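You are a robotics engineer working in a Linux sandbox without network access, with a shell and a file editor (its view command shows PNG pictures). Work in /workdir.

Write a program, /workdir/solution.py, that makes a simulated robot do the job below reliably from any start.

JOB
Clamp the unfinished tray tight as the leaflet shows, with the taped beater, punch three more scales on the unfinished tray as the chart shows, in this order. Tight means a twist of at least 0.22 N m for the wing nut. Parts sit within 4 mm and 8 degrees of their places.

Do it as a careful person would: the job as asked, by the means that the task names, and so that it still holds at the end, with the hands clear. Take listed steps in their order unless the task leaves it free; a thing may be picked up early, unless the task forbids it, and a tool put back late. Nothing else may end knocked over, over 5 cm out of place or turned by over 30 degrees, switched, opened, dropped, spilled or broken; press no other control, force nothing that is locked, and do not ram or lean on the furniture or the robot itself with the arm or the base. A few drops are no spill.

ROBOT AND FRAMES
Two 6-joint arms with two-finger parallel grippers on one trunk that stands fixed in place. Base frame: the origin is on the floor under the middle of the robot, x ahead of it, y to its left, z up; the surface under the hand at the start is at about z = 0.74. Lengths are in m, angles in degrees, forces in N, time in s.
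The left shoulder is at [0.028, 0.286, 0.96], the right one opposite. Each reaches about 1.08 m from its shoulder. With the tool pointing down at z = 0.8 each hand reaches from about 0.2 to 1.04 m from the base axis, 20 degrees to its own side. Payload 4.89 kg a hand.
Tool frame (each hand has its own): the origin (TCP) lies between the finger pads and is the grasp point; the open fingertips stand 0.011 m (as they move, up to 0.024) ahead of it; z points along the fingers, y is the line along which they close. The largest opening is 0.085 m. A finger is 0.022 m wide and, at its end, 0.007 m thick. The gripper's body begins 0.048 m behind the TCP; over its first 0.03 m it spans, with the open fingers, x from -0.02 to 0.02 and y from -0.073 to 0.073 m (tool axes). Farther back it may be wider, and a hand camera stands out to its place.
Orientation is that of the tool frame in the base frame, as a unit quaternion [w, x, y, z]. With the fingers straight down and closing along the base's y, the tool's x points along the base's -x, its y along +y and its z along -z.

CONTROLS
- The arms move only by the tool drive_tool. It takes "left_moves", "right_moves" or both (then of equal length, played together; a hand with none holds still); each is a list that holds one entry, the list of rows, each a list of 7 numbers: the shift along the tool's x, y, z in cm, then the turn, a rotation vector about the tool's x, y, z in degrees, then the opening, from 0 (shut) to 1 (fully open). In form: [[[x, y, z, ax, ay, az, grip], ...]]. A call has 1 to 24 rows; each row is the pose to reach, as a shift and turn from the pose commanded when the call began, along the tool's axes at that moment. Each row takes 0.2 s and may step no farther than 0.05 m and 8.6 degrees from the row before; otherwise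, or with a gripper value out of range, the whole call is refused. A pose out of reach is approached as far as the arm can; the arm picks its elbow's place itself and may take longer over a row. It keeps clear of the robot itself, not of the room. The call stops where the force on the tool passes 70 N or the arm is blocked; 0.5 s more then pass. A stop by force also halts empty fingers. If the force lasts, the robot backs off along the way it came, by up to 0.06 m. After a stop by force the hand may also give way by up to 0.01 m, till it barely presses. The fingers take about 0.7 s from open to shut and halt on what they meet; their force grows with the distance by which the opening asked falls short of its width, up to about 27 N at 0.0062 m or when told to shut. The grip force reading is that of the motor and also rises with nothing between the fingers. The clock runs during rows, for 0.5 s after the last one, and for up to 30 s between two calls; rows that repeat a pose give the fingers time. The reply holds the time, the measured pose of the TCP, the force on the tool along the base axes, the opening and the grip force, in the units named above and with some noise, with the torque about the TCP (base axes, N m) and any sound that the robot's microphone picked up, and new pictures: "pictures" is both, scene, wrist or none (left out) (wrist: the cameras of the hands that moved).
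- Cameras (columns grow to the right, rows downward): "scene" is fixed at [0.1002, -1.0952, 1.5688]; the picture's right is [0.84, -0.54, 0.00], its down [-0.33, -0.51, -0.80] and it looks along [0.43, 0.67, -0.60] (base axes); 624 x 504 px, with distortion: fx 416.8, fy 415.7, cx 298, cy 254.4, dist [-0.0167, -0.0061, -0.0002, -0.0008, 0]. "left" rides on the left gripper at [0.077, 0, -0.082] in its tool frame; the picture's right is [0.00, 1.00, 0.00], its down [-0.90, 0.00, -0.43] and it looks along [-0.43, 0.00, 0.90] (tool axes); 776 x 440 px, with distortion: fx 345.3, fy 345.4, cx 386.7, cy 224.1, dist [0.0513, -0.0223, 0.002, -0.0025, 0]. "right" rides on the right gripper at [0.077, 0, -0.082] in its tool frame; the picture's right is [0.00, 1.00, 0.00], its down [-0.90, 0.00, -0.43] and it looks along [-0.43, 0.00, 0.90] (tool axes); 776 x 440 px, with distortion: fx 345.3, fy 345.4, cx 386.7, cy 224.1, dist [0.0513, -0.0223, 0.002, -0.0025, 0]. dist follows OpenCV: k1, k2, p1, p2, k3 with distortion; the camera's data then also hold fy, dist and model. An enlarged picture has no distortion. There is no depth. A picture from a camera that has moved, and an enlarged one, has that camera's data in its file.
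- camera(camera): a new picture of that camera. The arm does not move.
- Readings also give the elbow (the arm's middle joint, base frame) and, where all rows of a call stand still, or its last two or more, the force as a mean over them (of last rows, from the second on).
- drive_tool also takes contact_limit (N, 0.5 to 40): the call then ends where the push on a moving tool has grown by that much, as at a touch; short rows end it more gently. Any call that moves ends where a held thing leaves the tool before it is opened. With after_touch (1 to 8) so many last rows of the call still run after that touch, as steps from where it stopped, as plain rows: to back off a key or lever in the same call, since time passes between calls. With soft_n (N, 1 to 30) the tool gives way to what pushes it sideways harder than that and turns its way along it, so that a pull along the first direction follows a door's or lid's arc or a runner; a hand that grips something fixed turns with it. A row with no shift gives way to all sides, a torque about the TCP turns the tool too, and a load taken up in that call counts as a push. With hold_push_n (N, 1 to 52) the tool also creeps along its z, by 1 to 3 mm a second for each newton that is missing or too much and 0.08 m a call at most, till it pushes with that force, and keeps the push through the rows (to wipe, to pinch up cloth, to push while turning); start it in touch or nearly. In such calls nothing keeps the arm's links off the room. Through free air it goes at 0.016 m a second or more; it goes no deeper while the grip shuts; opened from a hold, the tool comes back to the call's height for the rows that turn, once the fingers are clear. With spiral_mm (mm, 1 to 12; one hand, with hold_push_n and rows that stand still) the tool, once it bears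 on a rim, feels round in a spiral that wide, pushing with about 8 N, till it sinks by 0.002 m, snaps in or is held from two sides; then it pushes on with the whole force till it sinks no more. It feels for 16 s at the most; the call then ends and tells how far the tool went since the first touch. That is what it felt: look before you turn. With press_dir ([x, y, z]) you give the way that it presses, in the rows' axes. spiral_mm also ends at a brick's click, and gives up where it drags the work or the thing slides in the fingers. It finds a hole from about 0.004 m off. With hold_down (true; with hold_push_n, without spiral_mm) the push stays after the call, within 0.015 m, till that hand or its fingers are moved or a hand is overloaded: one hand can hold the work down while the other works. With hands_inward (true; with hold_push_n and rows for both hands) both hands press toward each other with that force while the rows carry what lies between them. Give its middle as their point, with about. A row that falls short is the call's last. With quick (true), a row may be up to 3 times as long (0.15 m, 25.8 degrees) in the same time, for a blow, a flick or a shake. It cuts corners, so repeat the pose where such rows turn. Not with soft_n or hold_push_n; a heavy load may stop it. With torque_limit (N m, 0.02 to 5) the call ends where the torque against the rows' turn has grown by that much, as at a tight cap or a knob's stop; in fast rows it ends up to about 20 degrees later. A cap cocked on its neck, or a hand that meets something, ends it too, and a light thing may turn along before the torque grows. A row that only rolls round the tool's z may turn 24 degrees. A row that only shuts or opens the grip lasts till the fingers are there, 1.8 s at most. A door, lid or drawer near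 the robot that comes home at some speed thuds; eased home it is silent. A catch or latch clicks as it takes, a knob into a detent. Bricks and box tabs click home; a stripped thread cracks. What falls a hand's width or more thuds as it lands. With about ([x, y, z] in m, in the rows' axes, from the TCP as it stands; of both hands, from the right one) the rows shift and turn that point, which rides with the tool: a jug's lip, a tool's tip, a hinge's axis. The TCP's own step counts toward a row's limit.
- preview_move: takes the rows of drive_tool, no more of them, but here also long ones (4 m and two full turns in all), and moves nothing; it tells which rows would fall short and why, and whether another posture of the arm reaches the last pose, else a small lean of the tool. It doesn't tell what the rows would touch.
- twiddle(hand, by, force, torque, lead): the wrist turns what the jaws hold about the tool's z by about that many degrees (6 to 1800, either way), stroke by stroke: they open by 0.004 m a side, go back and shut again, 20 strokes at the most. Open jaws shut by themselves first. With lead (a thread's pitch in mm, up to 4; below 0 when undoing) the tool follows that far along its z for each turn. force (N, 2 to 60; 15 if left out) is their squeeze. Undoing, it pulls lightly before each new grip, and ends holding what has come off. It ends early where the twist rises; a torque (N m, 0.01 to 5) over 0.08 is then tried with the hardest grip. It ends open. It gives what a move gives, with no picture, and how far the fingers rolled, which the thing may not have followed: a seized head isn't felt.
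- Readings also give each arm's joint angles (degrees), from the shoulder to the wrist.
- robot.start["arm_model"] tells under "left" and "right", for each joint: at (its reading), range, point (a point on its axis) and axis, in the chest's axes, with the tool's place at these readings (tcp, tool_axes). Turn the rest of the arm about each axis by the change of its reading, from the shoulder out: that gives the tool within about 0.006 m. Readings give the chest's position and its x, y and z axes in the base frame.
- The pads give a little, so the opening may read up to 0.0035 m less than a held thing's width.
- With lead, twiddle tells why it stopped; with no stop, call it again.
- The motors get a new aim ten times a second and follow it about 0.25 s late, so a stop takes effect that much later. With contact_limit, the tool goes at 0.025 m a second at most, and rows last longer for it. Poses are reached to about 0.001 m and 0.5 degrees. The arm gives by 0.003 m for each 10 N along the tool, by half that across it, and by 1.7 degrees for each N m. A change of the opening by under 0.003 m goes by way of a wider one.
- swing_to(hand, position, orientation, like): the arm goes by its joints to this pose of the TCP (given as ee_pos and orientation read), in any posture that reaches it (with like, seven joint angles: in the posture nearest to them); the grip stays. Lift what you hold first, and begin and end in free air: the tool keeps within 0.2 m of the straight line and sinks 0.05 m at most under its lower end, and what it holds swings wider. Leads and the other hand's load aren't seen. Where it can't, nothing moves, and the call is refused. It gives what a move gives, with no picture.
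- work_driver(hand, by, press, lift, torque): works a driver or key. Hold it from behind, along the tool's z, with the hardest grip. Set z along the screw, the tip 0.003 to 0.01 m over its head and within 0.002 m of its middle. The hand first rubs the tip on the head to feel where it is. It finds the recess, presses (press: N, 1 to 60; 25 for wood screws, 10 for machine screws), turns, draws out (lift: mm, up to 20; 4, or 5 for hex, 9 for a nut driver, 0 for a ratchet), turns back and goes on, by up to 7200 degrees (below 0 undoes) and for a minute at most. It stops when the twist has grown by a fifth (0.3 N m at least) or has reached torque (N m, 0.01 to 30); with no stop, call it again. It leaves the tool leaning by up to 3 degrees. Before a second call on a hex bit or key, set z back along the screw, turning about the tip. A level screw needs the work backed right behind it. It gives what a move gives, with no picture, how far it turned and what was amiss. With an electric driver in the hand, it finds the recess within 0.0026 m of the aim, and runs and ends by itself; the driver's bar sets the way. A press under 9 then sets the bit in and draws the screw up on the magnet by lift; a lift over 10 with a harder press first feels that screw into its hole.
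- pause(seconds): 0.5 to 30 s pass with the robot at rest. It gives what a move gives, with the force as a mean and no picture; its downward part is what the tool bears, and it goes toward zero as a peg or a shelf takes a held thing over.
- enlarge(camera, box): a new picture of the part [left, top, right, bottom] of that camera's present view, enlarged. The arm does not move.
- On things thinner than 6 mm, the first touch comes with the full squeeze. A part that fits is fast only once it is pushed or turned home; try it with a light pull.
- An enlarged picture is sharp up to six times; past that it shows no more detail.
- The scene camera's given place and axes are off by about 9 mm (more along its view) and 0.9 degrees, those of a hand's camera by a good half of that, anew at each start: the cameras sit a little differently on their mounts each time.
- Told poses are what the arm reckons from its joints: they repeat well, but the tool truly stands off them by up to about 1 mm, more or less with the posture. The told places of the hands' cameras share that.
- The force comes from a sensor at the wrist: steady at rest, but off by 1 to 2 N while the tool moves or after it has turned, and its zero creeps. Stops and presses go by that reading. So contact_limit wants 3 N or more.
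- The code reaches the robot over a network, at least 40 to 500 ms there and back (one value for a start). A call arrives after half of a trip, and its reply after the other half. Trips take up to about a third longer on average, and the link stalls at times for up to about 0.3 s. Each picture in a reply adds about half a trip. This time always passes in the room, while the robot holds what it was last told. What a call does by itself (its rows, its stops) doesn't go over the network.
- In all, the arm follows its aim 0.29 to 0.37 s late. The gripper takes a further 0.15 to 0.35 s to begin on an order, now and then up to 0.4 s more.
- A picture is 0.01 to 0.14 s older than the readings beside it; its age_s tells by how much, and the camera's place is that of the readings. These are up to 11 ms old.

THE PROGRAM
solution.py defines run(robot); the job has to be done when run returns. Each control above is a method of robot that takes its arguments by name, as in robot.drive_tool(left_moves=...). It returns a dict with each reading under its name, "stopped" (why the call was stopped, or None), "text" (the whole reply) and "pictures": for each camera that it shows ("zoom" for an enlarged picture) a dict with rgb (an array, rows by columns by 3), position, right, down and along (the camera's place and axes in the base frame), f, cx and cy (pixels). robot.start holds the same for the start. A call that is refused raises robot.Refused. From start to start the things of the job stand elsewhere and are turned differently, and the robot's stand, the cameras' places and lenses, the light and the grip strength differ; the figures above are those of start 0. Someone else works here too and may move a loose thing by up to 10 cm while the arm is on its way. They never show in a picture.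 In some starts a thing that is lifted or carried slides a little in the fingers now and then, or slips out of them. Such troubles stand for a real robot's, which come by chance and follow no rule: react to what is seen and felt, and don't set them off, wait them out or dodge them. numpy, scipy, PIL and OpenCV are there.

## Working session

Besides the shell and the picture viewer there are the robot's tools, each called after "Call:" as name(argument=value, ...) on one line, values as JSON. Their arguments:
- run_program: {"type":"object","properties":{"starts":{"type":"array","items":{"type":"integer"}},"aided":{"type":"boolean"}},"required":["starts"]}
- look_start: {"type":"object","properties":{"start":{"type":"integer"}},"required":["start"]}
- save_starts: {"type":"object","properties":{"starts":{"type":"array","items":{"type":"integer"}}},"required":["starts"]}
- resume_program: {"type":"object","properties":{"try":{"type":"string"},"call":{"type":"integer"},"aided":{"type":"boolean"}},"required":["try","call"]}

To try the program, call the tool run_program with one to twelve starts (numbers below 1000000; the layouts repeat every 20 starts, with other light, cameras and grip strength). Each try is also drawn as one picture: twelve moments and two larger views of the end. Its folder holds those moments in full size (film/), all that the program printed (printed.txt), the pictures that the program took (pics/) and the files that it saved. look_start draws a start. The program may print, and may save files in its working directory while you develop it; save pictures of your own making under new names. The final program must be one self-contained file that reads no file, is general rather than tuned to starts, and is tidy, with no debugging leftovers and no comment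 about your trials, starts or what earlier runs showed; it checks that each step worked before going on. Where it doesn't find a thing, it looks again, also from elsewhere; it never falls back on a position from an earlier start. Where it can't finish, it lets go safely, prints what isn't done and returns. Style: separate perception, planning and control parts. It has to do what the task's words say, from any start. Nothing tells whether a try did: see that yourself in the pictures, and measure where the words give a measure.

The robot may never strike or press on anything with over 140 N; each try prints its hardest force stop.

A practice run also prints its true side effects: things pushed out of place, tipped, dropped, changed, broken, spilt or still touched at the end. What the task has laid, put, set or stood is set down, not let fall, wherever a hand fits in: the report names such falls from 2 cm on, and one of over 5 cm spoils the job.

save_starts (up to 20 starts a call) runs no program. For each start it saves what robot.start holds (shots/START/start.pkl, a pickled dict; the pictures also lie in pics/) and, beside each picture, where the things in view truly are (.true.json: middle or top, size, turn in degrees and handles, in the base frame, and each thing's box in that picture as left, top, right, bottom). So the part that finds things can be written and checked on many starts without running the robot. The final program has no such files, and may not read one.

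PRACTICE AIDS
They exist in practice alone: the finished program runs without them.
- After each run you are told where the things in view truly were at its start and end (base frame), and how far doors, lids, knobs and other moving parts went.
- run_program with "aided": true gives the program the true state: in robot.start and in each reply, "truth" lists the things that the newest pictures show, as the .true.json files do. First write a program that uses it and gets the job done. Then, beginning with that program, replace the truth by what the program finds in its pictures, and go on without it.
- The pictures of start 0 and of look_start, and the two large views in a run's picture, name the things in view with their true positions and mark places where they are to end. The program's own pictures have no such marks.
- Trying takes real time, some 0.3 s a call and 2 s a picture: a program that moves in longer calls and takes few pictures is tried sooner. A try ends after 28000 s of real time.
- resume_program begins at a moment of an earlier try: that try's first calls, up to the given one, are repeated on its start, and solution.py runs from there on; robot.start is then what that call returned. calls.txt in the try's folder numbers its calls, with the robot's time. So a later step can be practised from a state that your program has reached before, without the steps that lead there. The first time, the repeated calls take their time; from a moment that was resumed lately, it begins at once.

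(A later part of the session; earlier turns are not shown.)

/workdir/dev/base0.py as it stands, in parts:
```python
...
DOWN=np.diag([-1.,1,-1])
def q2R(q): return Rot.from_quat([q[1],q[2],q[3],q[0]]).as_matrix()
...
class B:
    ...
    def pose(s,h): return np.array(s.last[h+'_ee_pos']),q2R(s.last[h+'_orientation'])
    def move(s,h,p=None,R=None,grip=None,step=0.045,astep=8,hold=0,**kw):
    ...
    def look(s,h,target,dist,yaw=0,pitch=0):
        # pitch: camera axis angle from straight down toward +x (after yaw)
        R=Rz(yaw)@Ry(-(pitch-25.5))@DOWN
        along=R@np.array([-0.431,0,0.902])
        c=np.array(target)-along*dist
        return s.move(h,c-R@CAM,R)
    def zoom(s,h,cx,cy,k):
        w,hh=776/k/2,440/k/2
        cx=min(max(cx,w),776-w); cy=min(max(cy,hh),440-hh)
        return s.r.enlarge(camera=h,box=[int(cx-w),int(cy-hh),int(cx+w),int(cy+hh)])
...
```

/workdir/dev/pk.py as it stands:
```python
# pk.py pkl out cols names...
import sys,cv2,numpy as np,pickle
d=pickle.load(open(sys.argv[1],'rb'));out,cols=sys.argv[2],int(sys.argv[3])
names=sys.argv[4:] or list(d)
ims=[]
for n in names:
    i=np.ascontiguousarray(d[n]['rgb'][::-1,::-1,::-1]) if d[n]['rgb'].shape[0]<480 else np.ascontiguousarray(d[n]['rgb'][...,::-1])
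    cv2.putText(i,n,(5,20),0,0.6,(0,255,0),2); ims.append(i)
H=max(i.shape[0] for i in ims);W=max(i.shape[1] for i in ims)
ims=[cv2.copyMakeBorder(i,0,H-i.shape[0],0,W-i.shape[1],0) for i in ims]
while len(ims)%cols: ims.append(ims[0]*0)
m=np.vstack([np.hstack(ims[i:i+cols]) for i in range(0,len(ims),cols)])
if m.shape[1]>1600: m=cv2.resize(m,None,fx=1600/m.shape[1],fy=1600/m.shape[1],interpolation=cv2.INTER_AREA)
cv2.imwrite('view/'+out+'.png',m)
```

View /workdir/view/a.png

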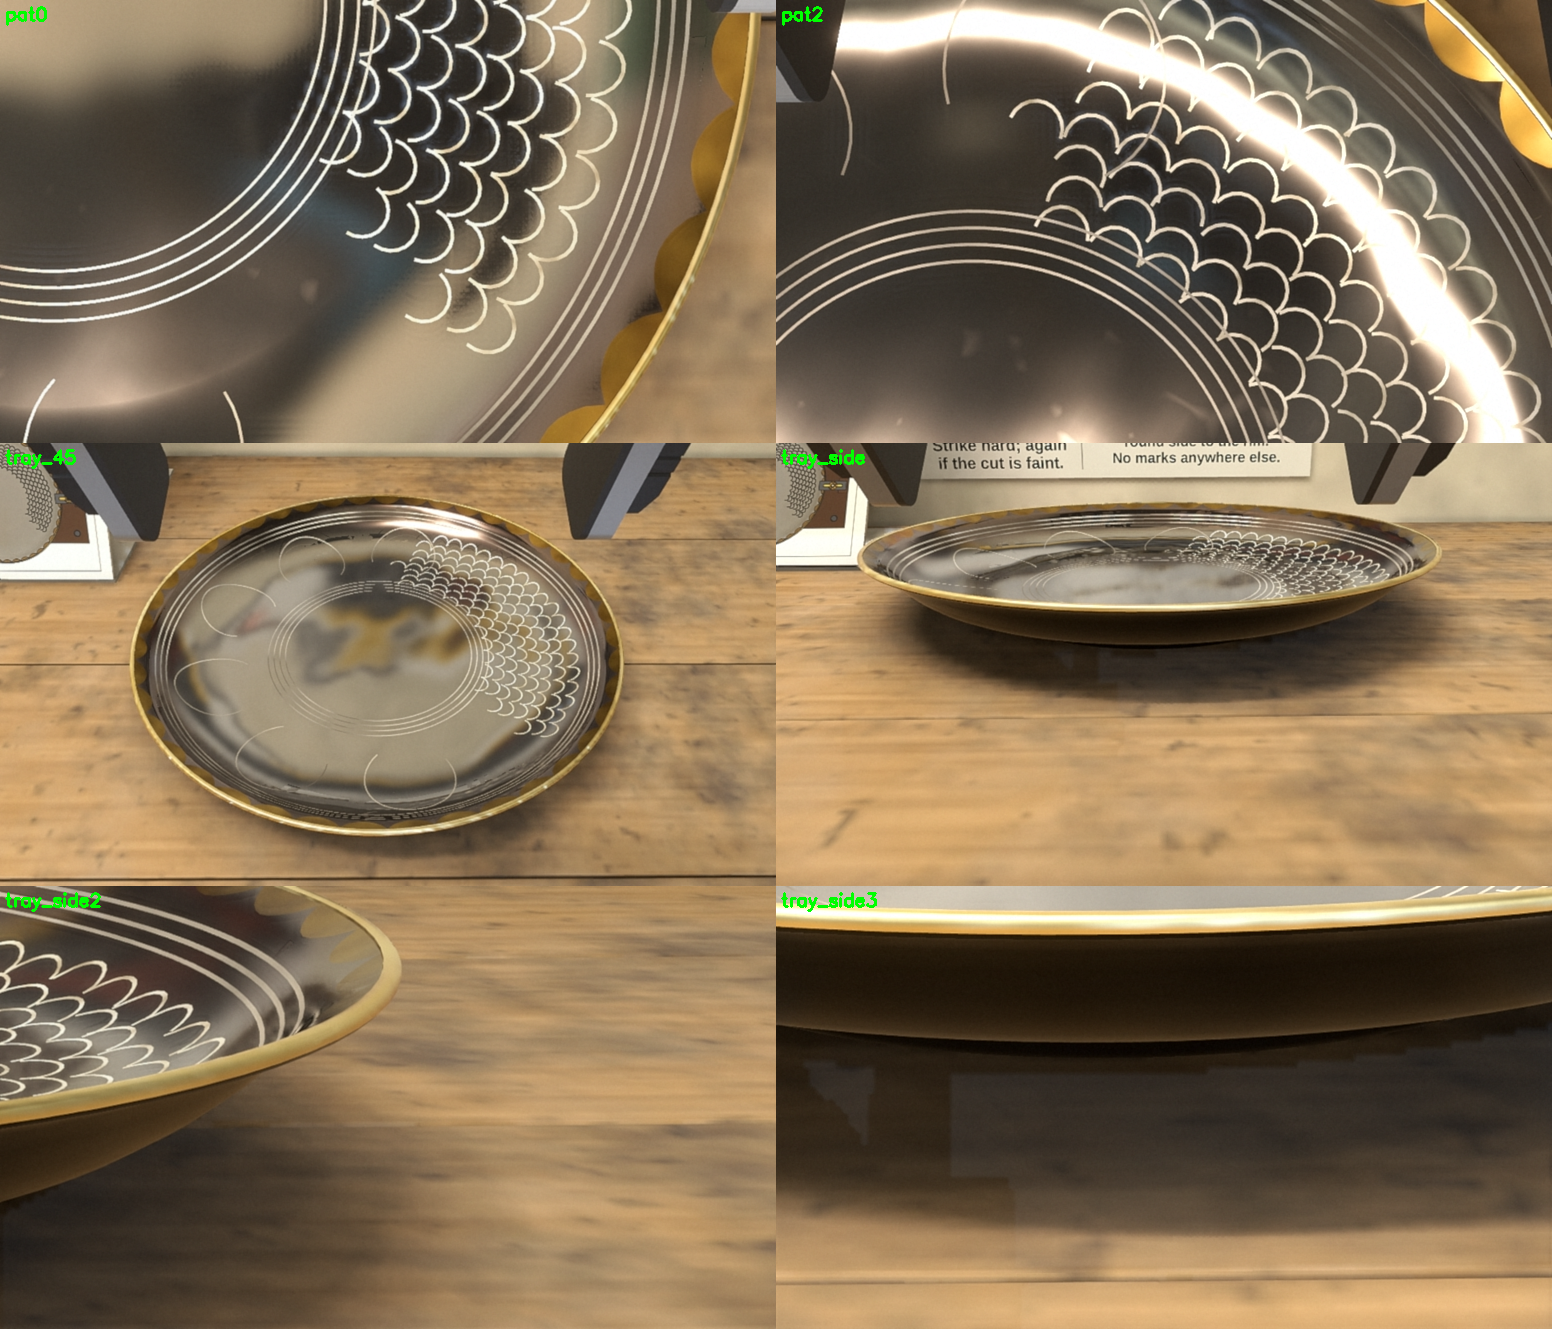

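View /workdir/view/b.png

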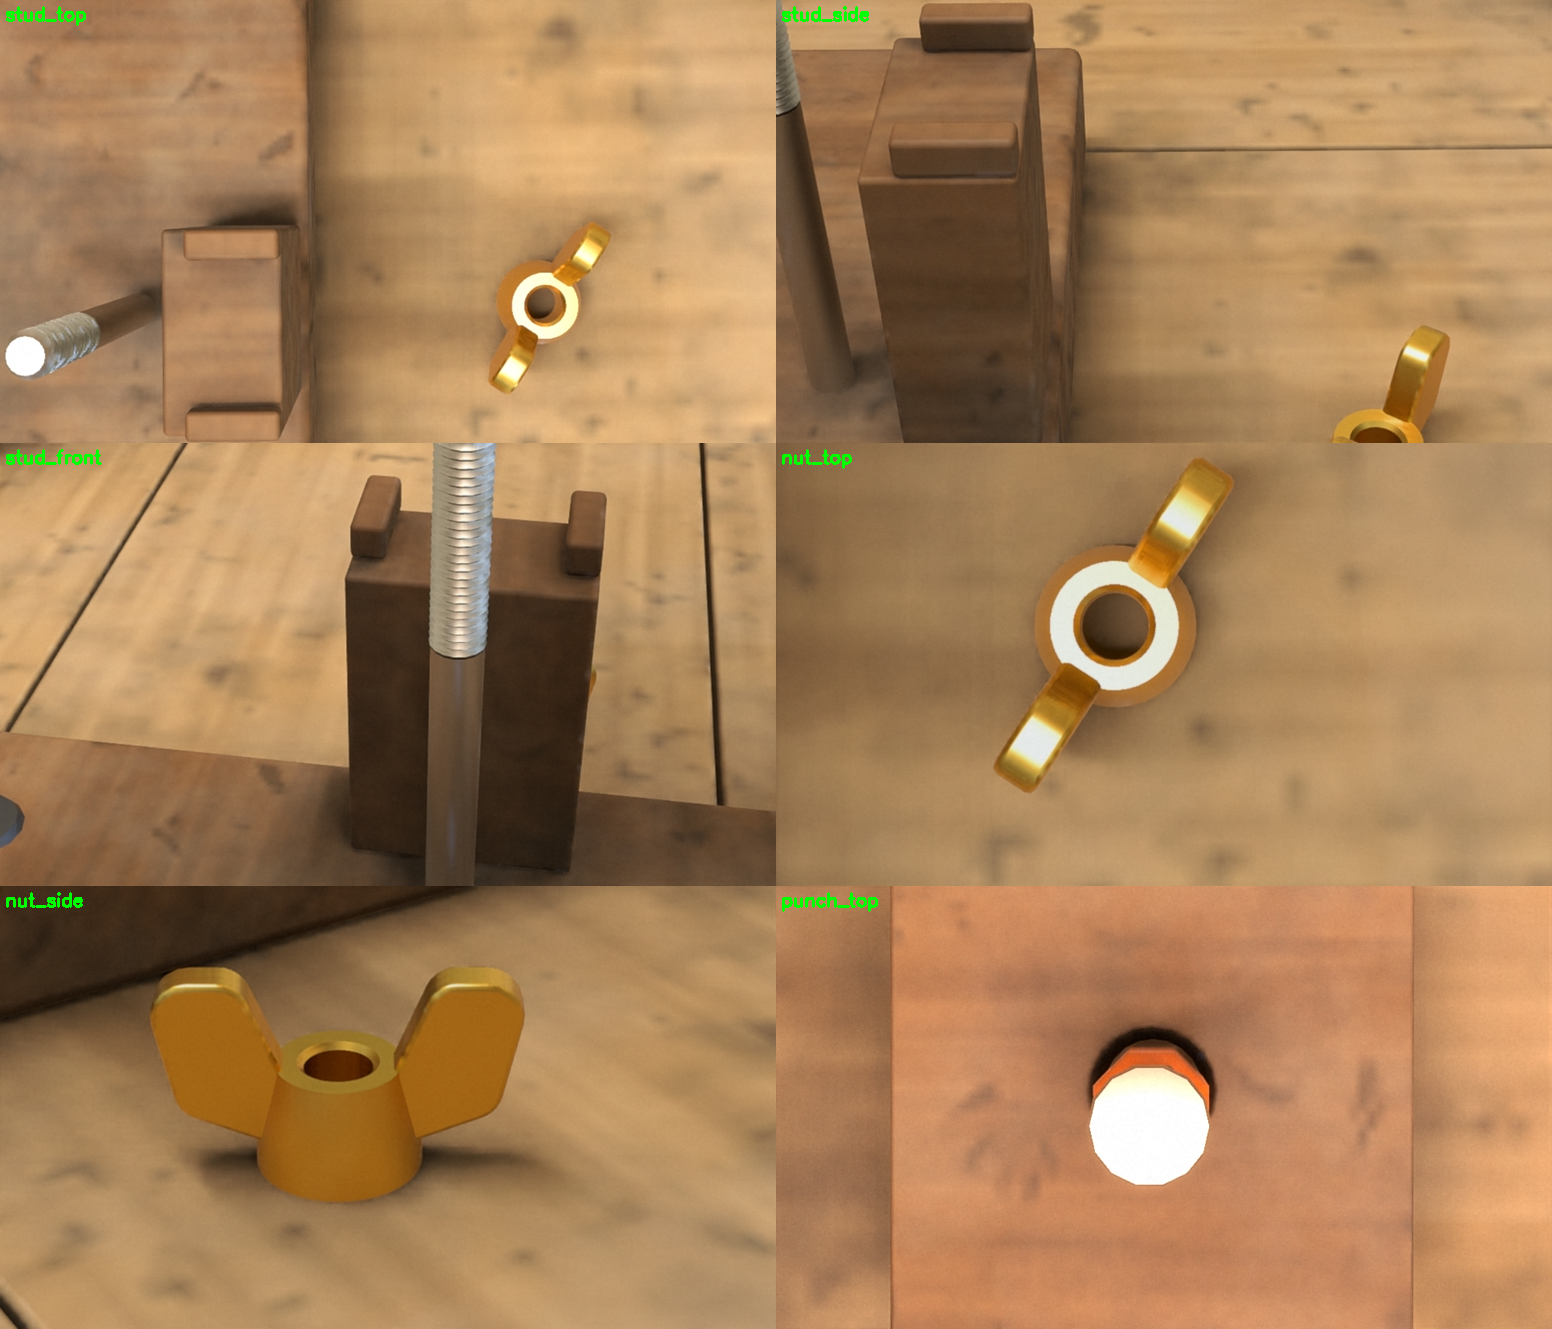

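View /workdir/view/c.png

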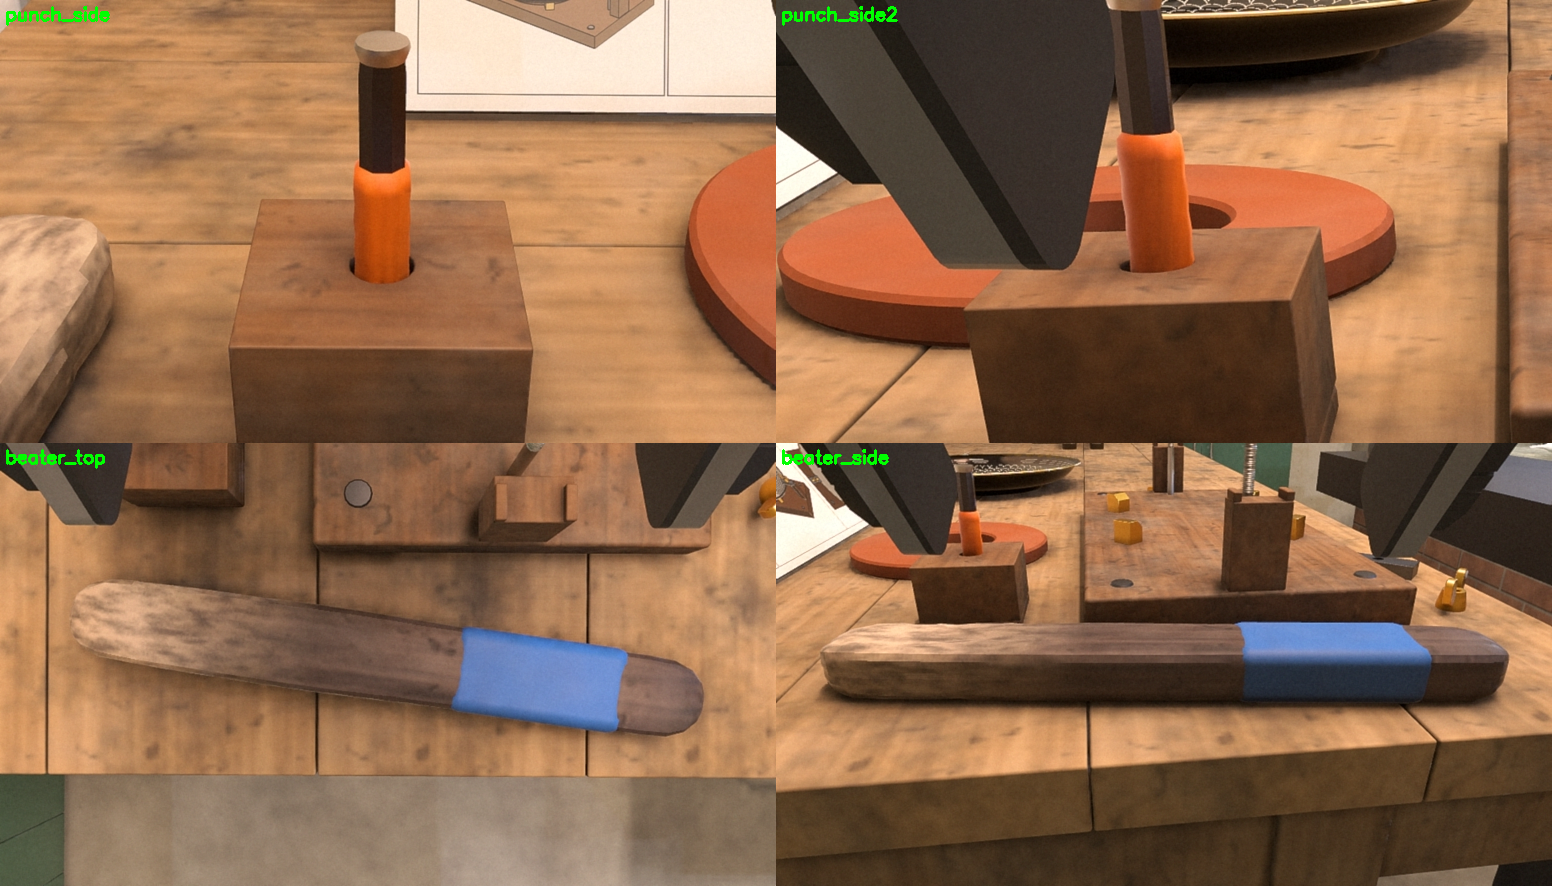

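View /workdir/runs/005_start8/film.png

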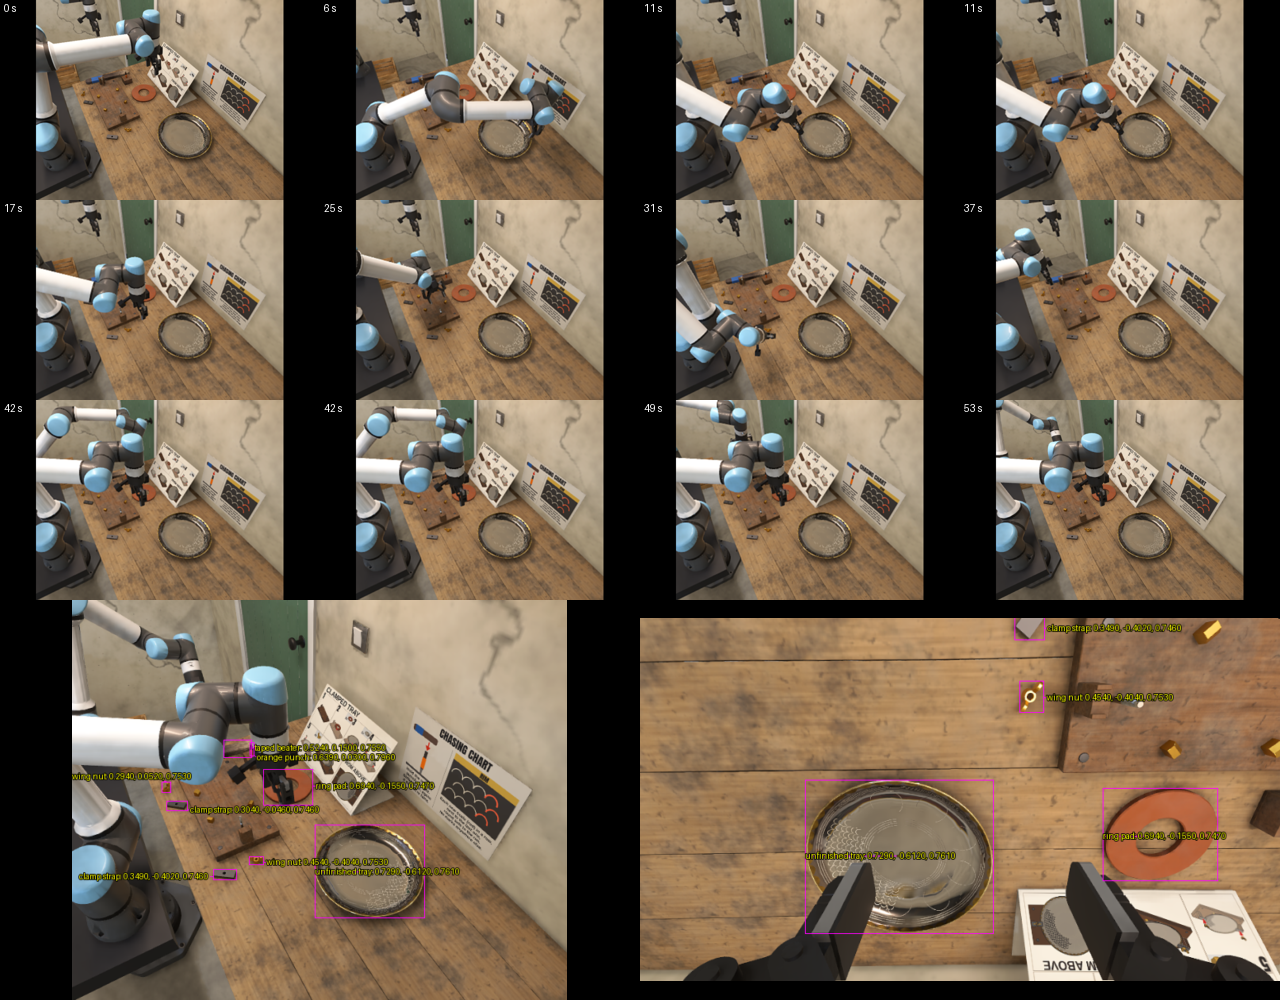

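```bash
cd /workdir; G=runs/005_start8/geo.pkl; python3 dev/pk.py $G a 2 board0 board1 tray_top pat1; python3 - <<'E'
import pickle,cv2,numpy as np
ims=[pickle.load(open(f'/workdir/shots/{s}/start.pkl','rb'))['pictures']['scene']['rgb'] for s in (7,9,11,14,16,12)]
m=np.vstack([np.hstack(ims[:3]),np.hstack(ims[3:])])
cv2.imwrite('/workdir/view/b.png',cv2.resize(m[...,::-1],None,fx=.8,fy=.8,interpolation=cv2.INTER_AREA))
E
```

```text
(no output)
```

View /workdir/view/a.png

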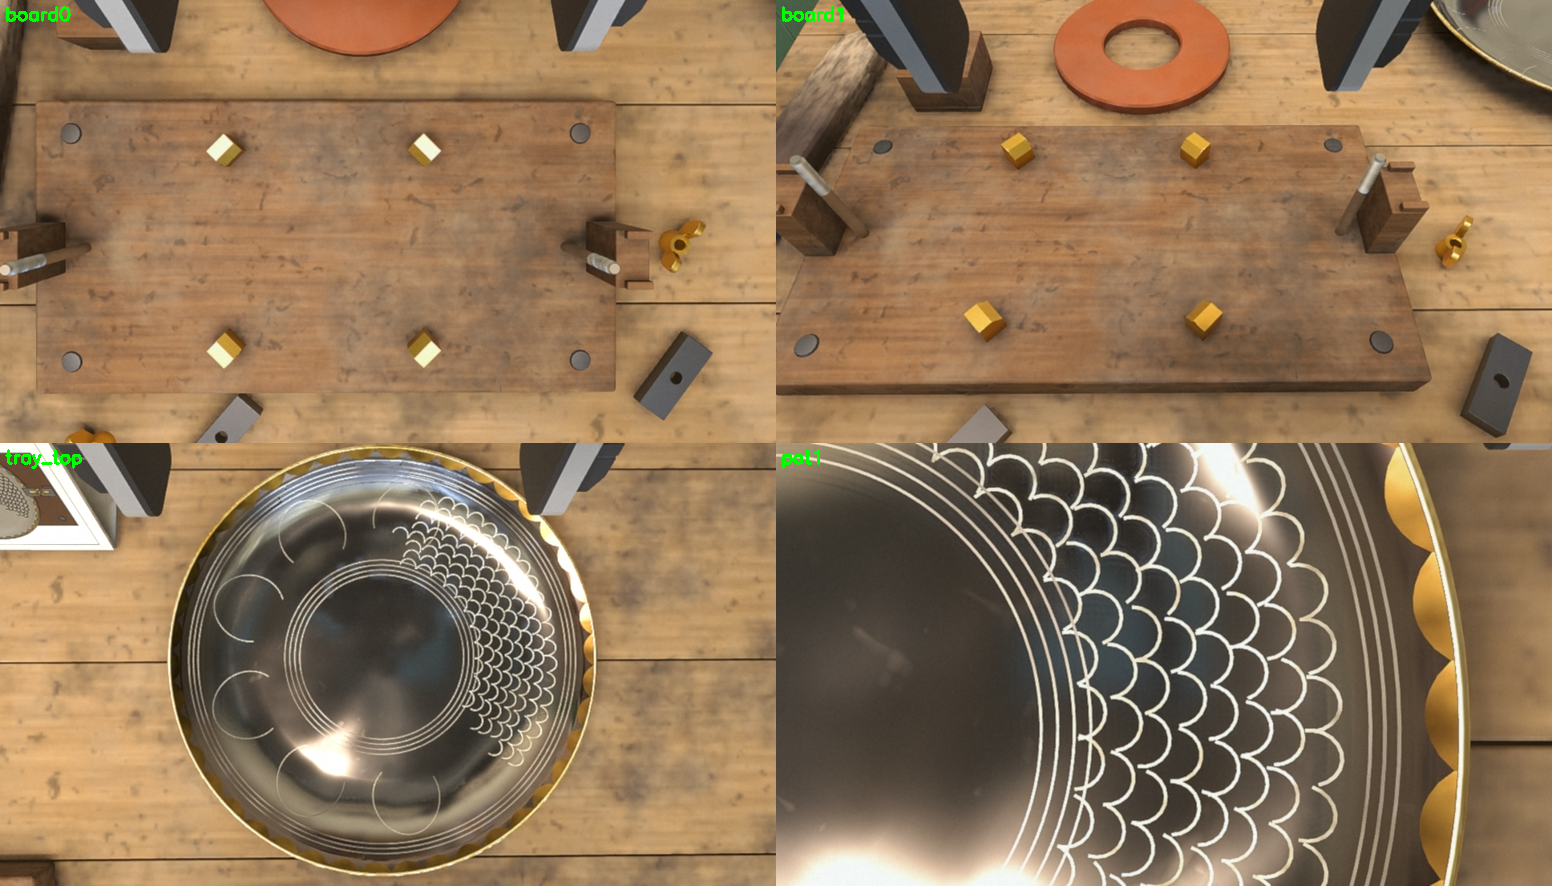

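View /workdir/view/b.png

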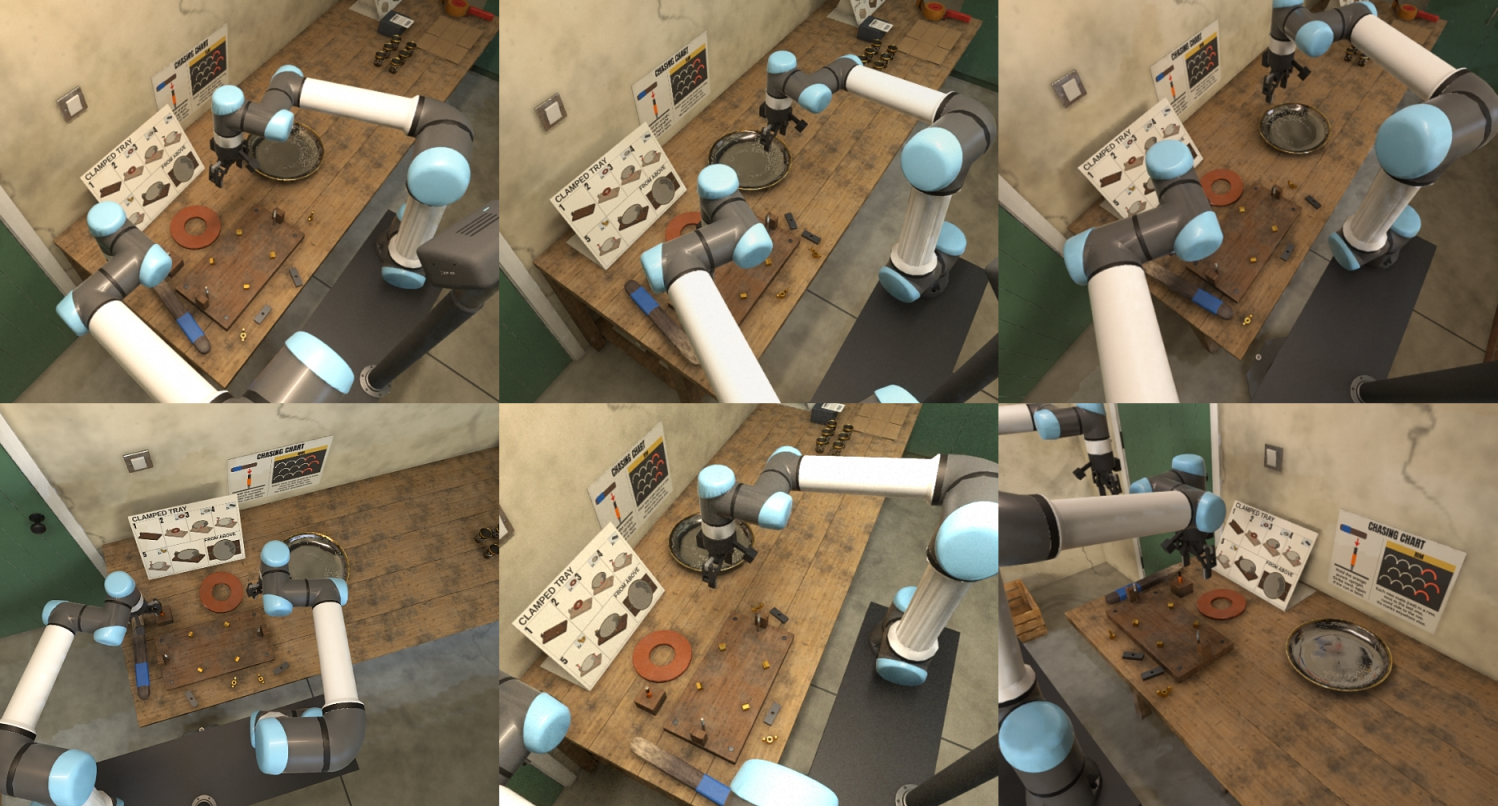

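```bash
cd /workdir; python3 - <<'E'
import sys; sys.path.insert(0,'dev')
from base0 import *
np.set_printoptions(precision=4,suppress=True)
for s in range(6):
    d=pickle.load(open(f'shots/{s}/start.pkl','rb'))
    for h in('left','right'):
        p=np.array(d[h+'_ee_pos']);R=q2R(d[h+'_orientation']);c=d['pictures'][h]
        print(s,h,R.T@(c['position']-p),R.T@c['along'],R.T@c['right'],c['f'],c['fy'],c['cx'],c['cy'],c['dist'])
E
cat dev/base0.py > solution.py; cat >> solution.py <<'E'
def run(robot):
    b=B(robot)
    out={}
    def snap(name,h):
        r=robot.camera(camera=h); pic=r['pictures'][h]
        pic['ee']=b.pose(h); pic['joints']=b.last[h+'_joint angles']; out[name]=pic
    b.move('left',[0.40,0.45,1.15],DOWN)
    for h,c,other in(('right',np.array([0.55,-0.5,0.74]),None),('left',np.array([0.55,-0.1,0.74]),None)):
        for i,(d,dist,yaw,pitch) in enumerate([((0,0),0.5,0,0),((0.05,0),0.52,0,30),((0,-0.05),0.48,-80,25),((0,0),0.45,-80,0),((0,0.05),0.48,80,25),((0,0),0.45,80,0),((-0.05,0.1),0.45,0,-10)]):
            b.look(h,c+[*d,0],dist,yaw,pitch); 
            b.last=robot.pause(seconds=0.5)
            snap(f'{h}{i}',h)
        out[h+'_fo']=robot.enlarge(camera=h,box=[188,214,588,440])['pictures']['zoom']
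        b.move(h,grip=0.3,hold=4); out[h+'_fm']=robot.enlarge(camera=h,box=[288,214,488,327])['pictures']['zoom']; out[h+'_fm']['w']=b.last[h+'_width']
        b.move(h,grip=0.0,hold=4); out[h+'_fc']=robot.enlarge(camera=h,box=[288,214,488,327])['pictures']['zoom']
        if h=='right': b.move('right',[0.40,-0.65,1.15],DOWN,grip=1)
    # side view of the left gripper
    b.move('left',[0.5,0.05,1.0],DOWN,grip=0.15)
    b.look('right',[0.48,0.05,1.08],0.36,90,70); snap('grip_side','right'); out['grip_side']['other']=b.pose('left')
    out['grip_sidez']=b.zoom('right',388,224,2.5)['pictures']['zoom']
    pickle.dump(out,open('cal.pkl','wb'))
E
```

```text
0 left [ 0.078  -0.0013 -0.081 ] [-0.4308 -0.0014  0.9025] [-0.0001  1.      0.0014] 345.3 345.4 386.7 224.1 [ 0.0513 -0.0223  0.002  -0.0025  0.    ]
0 right [ 0.0769  0.     -0.0829] [-0.4309 -0.0003  0.9024] [0.0002 1.     0.0004] 345.3 345.4 386.7 224.1 [ 0.0513 -0.0223  0.002  -0.0025  0.    ]
1 left [ 0.0767 -0.0013 -0.0806] [-0.4294  0.0006  0.9031] [ 0.0003  1.     -0.0006] 345.3 345.4 386.7 224.1 [ 0.0513 -0.0223  0.002  -0.0025  0.    ]
1 right [ 0.0768 -0.0001 -0.0828] [-0.4288  0.0005  0.9034] [-0.0004  1.     -0.0008] 345.3 345.4 386.7 224.1 [ 0.0513 -0.0223  0.002  -0.0025  0.    ]
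2 left [ 0.0778 -0.0012 -0.0806] [-0.4311 -0.0006  0.9023] [-0.0009  1.      0.0001] 345.3 345.4 386.7 224.1 [ 0.0513 -0.0223  0.002  -0.0025  0.    ]
2 right [ 0.0769 -0.0005 -0.0829] [-0.4313 -0.0005  0.9022] [0.0003 1.     0.0007] 345.3 345.4 386.7 224.1 [ 0.0513 -0.0223  0.002  -0.0025  0.    ]
3 left [ 0.0788 -0.0009 -0.0802] [-0.4306  0.0002  0.9025] [-0.0002  1.     -0.0004] 345.3 345.4 386.7 224.1 [ 0.0513 -0.0223  0.002  -0.0025  0.    ]
3 right [ 0.077  -0.0002 -0.0824] [-0.4289  0.0013  0.9034] [ 0.001  1.    -0.001] 345.3 345.4 386.7 224.1 [ 0.0513 -0.0223  0.002  -0.0025  0.    ]
4 left [ 0.076   0.0006 -0.0808] [-0.429  -0.0011  0.9033] [-0.0003  1.      0.001 ] 345.3 345.4 386.7 224.1 [ 0.0513 -0.0223  0.002  -0.0025  0.    ]
4 right [ 0.0766  0.0002 -0.0823] [-0.429  -0.0006  0.9033] [-0.0008  1.      0.0003] 345.3 345.4 386.7 224.1 [ 0.0513 -0.0223  0.002  -0.0025  0.    ]
5 left [ 0.0759 -0.0006 -0.081 ] [-0.431  -0.0006  0.9023] [-0.002   1.     -0.0003] 345.3 345.4 386.7 224.1 [ 0.0513 -0.0223  0.002  -0.0025  0.    ]
5 right [ 0.0766  0.     -0.0822] [-0.4305 -0.0001  0.9026] [-0.0025  1.     -0.001 ] 345.3 345.4 386.7 224.1 [ 0.0513 -0.0223  0.002  -0.0025  0.    ]
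```

Call:
run_program(starts=[8,2,5,11], aided=true)

```text
start 8: the program ran to its end; ended at 76 s after 58 calls; force stops 0; side effects: none; picture: runs/006_start8/film.png
truly, at the start (base frame, m): ring pad middle [0.694, -0.155, 0.747], turned -172.0 degrees; unfinished tray middle [0.729, -0.612, 0.761], turned -92.0 degrees; clamp strap middle [0.304, -0.046, 0.746], turned -41.0 degrees; clamp strap middle [0.349, -0.402, 0.746], turned -36.0 degrees; wing nut middle [0.294, 0.052, 0.753], turned 45.0 degrees; wing nut middle [0.454, -0.404, 0.753], turned 147.0 degrees; taped beater middle [0.524, 0.15, 0.755], turned -8.0 degrees; orange punch middle [0.639, 0.03, 0.796], turned 0.0 degrees; clamping leaflet middle [0.914, -0.184, 0.873], turned -90.0 degrees
truly, at the end (base frame, m): ring pad middle [0.694, -0.155, 0.747], turned -172.0 degrees; unfinished tray middle [0.729, -0.612, 0.761], turned -92.0 degrees; clamp strap middle [0.304, -0.046, 0.746], turned -41.0 degrees; clamp strap middle [0.349, -0.402, 0.746], turned -36.0 degrees; wing nut middle [0.294, 0.052, 0.753], turned 45.0 degrees; wing nut middle [0.454, -0.404, 0.753], turned 147.0 degrees; taped beater middle [0.524, 0.15, 0.755], turned -8.0 degrees; orange punch middle [0.639, 0.03, 0.796], turned 0.0 degrees

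start 2: the program ran to its end; ended at 80 s after 58 calls; force stops 0; side effects: none; picture: runs/006_start2/film.png
truly, at the start (base frame, m): ring pad middle [0.737, -0.149, 0.747], turned -91.0 degrees; unfinished tray middle [0.557, -0.542, 0.761], turned 91.0 degrees; clamp strap middle [0.375, -0.044, 0.746], turned -86.0 degrees; clamp strap middle [0.332, -0.238, 0.746], turned 92.0 degrees; wing nut middle [0.321, 0.199, 0.753], turned -148.0 degrees; wing nut middle [0.505, -0.337, 0.753], turned -8.0 degrees; taped beater middle [0.54, 0.183, 0.755], turned 167.0 degrees; orange punch middle [0.689, 0.08, 0.796], turned 0.0 degrees
truly, at the end (base frame, m): ring pad middle [0.737, -0.149, 0.747], turned -91.0 degrees; unfinished tray middle [0.557, -0.542, 0.761], turned 91.0 degrees; clamp strap middle [0.375, -0.044, 0.746], turned -86.0 degrees; clamp strap middle [0.332, -0.238, 0.746], turned 92.0 degrees; wing nut middle [0.321, 0.199, 0.753], turned -148.0 degrees; wing nut middle [0.505, -0.337, 0.753], turned -8.0 degrees; taped beater middle [0.54, 0.183, 0.755], turned 167.0 degrees; orange punch middle [0.689, 0.08, 0.796], turned 0.0 degrees

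start 5: the program ran to its end; ended at 73 s after 58 calls; force stops 0; side effects: none; picture: runs/006_start5/film.png
truly, at the start (base frame, m): ring pad middle [0.72, -0.182, 0.747], turned 137.0 degrees; unfinished tray middle [0.747, -0.68, 0.761], turned -122.0 degrees; clamp strap middle [0.351, -0.114, 0.746], turned 168.0 degrees; clamp strap middle [0.349, -0.346, 0.746], turned -88.0 degrees; wing nut middle [0.339, 0.009, 0.753], turned 149.0 degrees; wing nut middle [0.393, -0.466, 0.753], turned -131.0 degrees; taped beater middle [0.577, 0.122, 0.755], turned 2.0 degrees; orange punch middle [0.689, -0.02, 0.796], turned 0.0 degrees
truly, at the end (base frame, m): ring pad middle [0.72, -0.182, 0.747], turned 137.0 degrees; unfinished tray middle [0.747, -0.68, 0.761], turned -122.0 degrees; clamp strap middle [0.351, -0.114, 0.746], turned 168.0 degrees; clamp strap middle [0.349, -0.346, 0.746], turned -88.0 degrees; wing nut middle [0.339, 0.009, 0.753], turned 149.0 degrees; wing nut middle [0.393, -0.466, 0.753], turned -131.0 degrees; taped beater middle [0.577, 0.122, 0.755], turned 2.0 degrees; orange punch middle [0.689, -0.02, 0.796], turned 0.0 degrees

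start 11: the program ran to its end; ended at 70 s after 58 calls; force stops 0; side effects: none; picture: runs/006_start11/film.png
truly, at the start (base frame, m): ring pad middle [0.668, -0.36, 0.747], turned 142.0 degrees; unfinished tray middle [0.578, -0.804, 0.761], turned -59.0 degrees; clamp strap middle [0.327, -0.508, 0.746], turned 165.0 degrees; clamp strap middle [0.303, -0.264, 0.746], turned 93.0 degrees; wing nut middle [0.29, 0.014, 0.753], turned 82.0 degrees; wing nut middle [0.434, -0.53, 0.753], turned 174.0 degrees; taped beater middle [0.515, 0.047, 0.755], turned 5.0 degrees; orange punch middle [0.639, -0.07, 0.796], turned 0.0 degrees
truly, at the end (base frame, m): ring pad middle [0.668, -0.36, 0.747], turned 142.0 degrees; unfinished tray middle [0.578, -0.804, 0.761], turned -59.0 degrees; clamp strap middle [0.327, -0.508, 0.746], turned 165.0 degrees; clamp strap middle [0.303, -0.264, 0.746], turned 93.0 degrees; wing nut middle [0.29, 0.014, 0.753], turned 82.0 degrees; wing nut middle [0.434, -0.53, 0.753], turned 174.0 degrees; taped beater middle [0.515, 0.047, 0.755], turned 5.0 degrees; orange punch middle [0.639, -0.07, 0.796], turned 0.0 degrees
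```

```bash
cd /workdir; cat runs/006_start*/printed.txt; python3 dev/pk.py runs/006_start8/cal.pkl a 3 right0 right2 right5 left1 left3 left4 left_fo left_fm left_fc; python3 dev/pk.py runs/006_start8/cal.pkl b 2 grip_side grip_sidez; python3 - <<'E'
import sys; sys.path.insert(0,'dev')
from base0 import *
np.set_printoptions(precision=4,suppress=True)
d=pickle.load(open('runs/006_start8/cal.pkl','rb'))
for k,c in d.items():
    if 'ee' in c:
        p,R=c['ee']; print(k,R.T@(c['position']-p),R.T@c['along'],R.T@c['right'],c['joints'])
    else: print(k,c['f'],c['cx'],c['cy'],c['rgb'].shape)
E
```

```text
right0 [ 0.0773 -0.0002 -0.0824] [-0.4315  0.0009  0.9021] [-0.0006  1.     -0.0013] [-19.5, 18.6, 0.0, 67.1, 61.7, 98.3, -17.6]
right1 [ 0.0772  0.0001 -0.0824] [-0.4321 -0.0005  0.9018] [0.0012 1.     0.0012] [-35.4, -22.8, 0.0, 113.1, 93.9, 87.3, -35.2]
right2 [ 0.077   0.     -0.0829] [-0.4301  0.0002  0.9028] [-0.      1.     -0.0002] [-17.6, -5.5, 0.0, 102.6, 97.0, 89.4, 62.2]
right3 [ 0.0774 -0.0002 -0.0825] [-0.4299  0.0008  0.9029] [ 0.0008  1.     -0.0005] [-36.7, 7.6, 0.0, 89.2, 77.8, 72.9, 40.5]
right4 [ 0.0768 -0.0003 -0.0826] [-0.4302  0.0003  0.9028] [0.0009 1.0001 0.0001] [-34.0, -2.0, 0.0, 99.5, 97.7, 90.3, -113.7]
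right5 [ 0.0773  0.0002 -0.0822] [-0.4312 -0.0007  0.9023] [0.0002 1.     0.0008] [-8.7, 2.2, 0.0, 100.0, 101.6, 115.8, -88.6]
right6 [ 0.0774  0.0001 -0.0824] [-0.4305 -0.0008  0.9026] [0.0009 1.     0.0013] [-9.8, 25.9, 0.0, 66.4, 57.3, 95.6, -8.4]
right_fo 679.4 383.9 23.0 (443, 776, 3)
right_fm 1345.3 382.1 41.6 (443, 776, 3)
right_fc 1345.3 382.1 41.6 (443, 776, 3)
left0 [ 0.0772  0.0011 -0.0806] [-0.4308  0.0017  0.9025] [ 0.002   1.     -0.0008] [29.6, 56.8, 0.0, 3.2, 38.2, 78.2, 27.1]
left1 [ 0.0776  0.0012 -0.0812] [-0.4314  0.0006  0.9022] [ 0.0007  1.     -0.0003] [44.2, 16.1, 0.0, 76.4, 95.8, 93.1, 44.2]
left2 [ 0.0782 -0.0001 -0.0811] [-0.4298 -0.0002  0.903 ] [-0.0001  1.0001  0.0002] [31.6, 19.6, 0.0, 74.1, 93.2, 90.1, -48.2]
left3 [ 0.0777 -0.0005 -0.0806] [-0.4296  0.0003  0.903 ] [0.001  1.     0.0001] [42.7, 60.9, 0.0, 3.7, 44.2, 105.3, -34.6]
left4 [ 0.0776 -0.0005 -0.0805] [-0.4297  0.0003  0.903 ] [0.0009 1.     0.0001] [42.7, 60.9, 0.0, 3.7, 44.2, 105.3, -34.6]
left5 [ 0.0776 -0.0002 -0.0803] [-0.431   0.0001  0.9024] [0.0018 1.     0.0006] [42.2, 61.7, 0.0, 1.9, 42.6, 104.2, -31.4]
left6 [ 0.0777  0.0003 -0.0805] [-0.4308  0.0006  0.9025] [-0.0003  0.9999 -0.0008] [40.5, 59.3, 0.0, 6.8, 43.4, 102.0, -26.1]
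left_fo 679.4 383.9 23.0 (443, 776, 3)
left_fm 1345.3 382.1 41.6 (443, 776, 3)
left_fc 1345.3 382.1 41.6 (443, 776, 3)
grip_side [ 0.0764  0.0001 -0.0818] [-0.4337 -0.0002  0.9011] [0.0006 1.     0.0005] [-8.2, -11.5, 0.0, 100.2, 80.4, 46.2, -101.4]
grip_sidez 869.6 384.7 221.8 (443, 776, 3)
```

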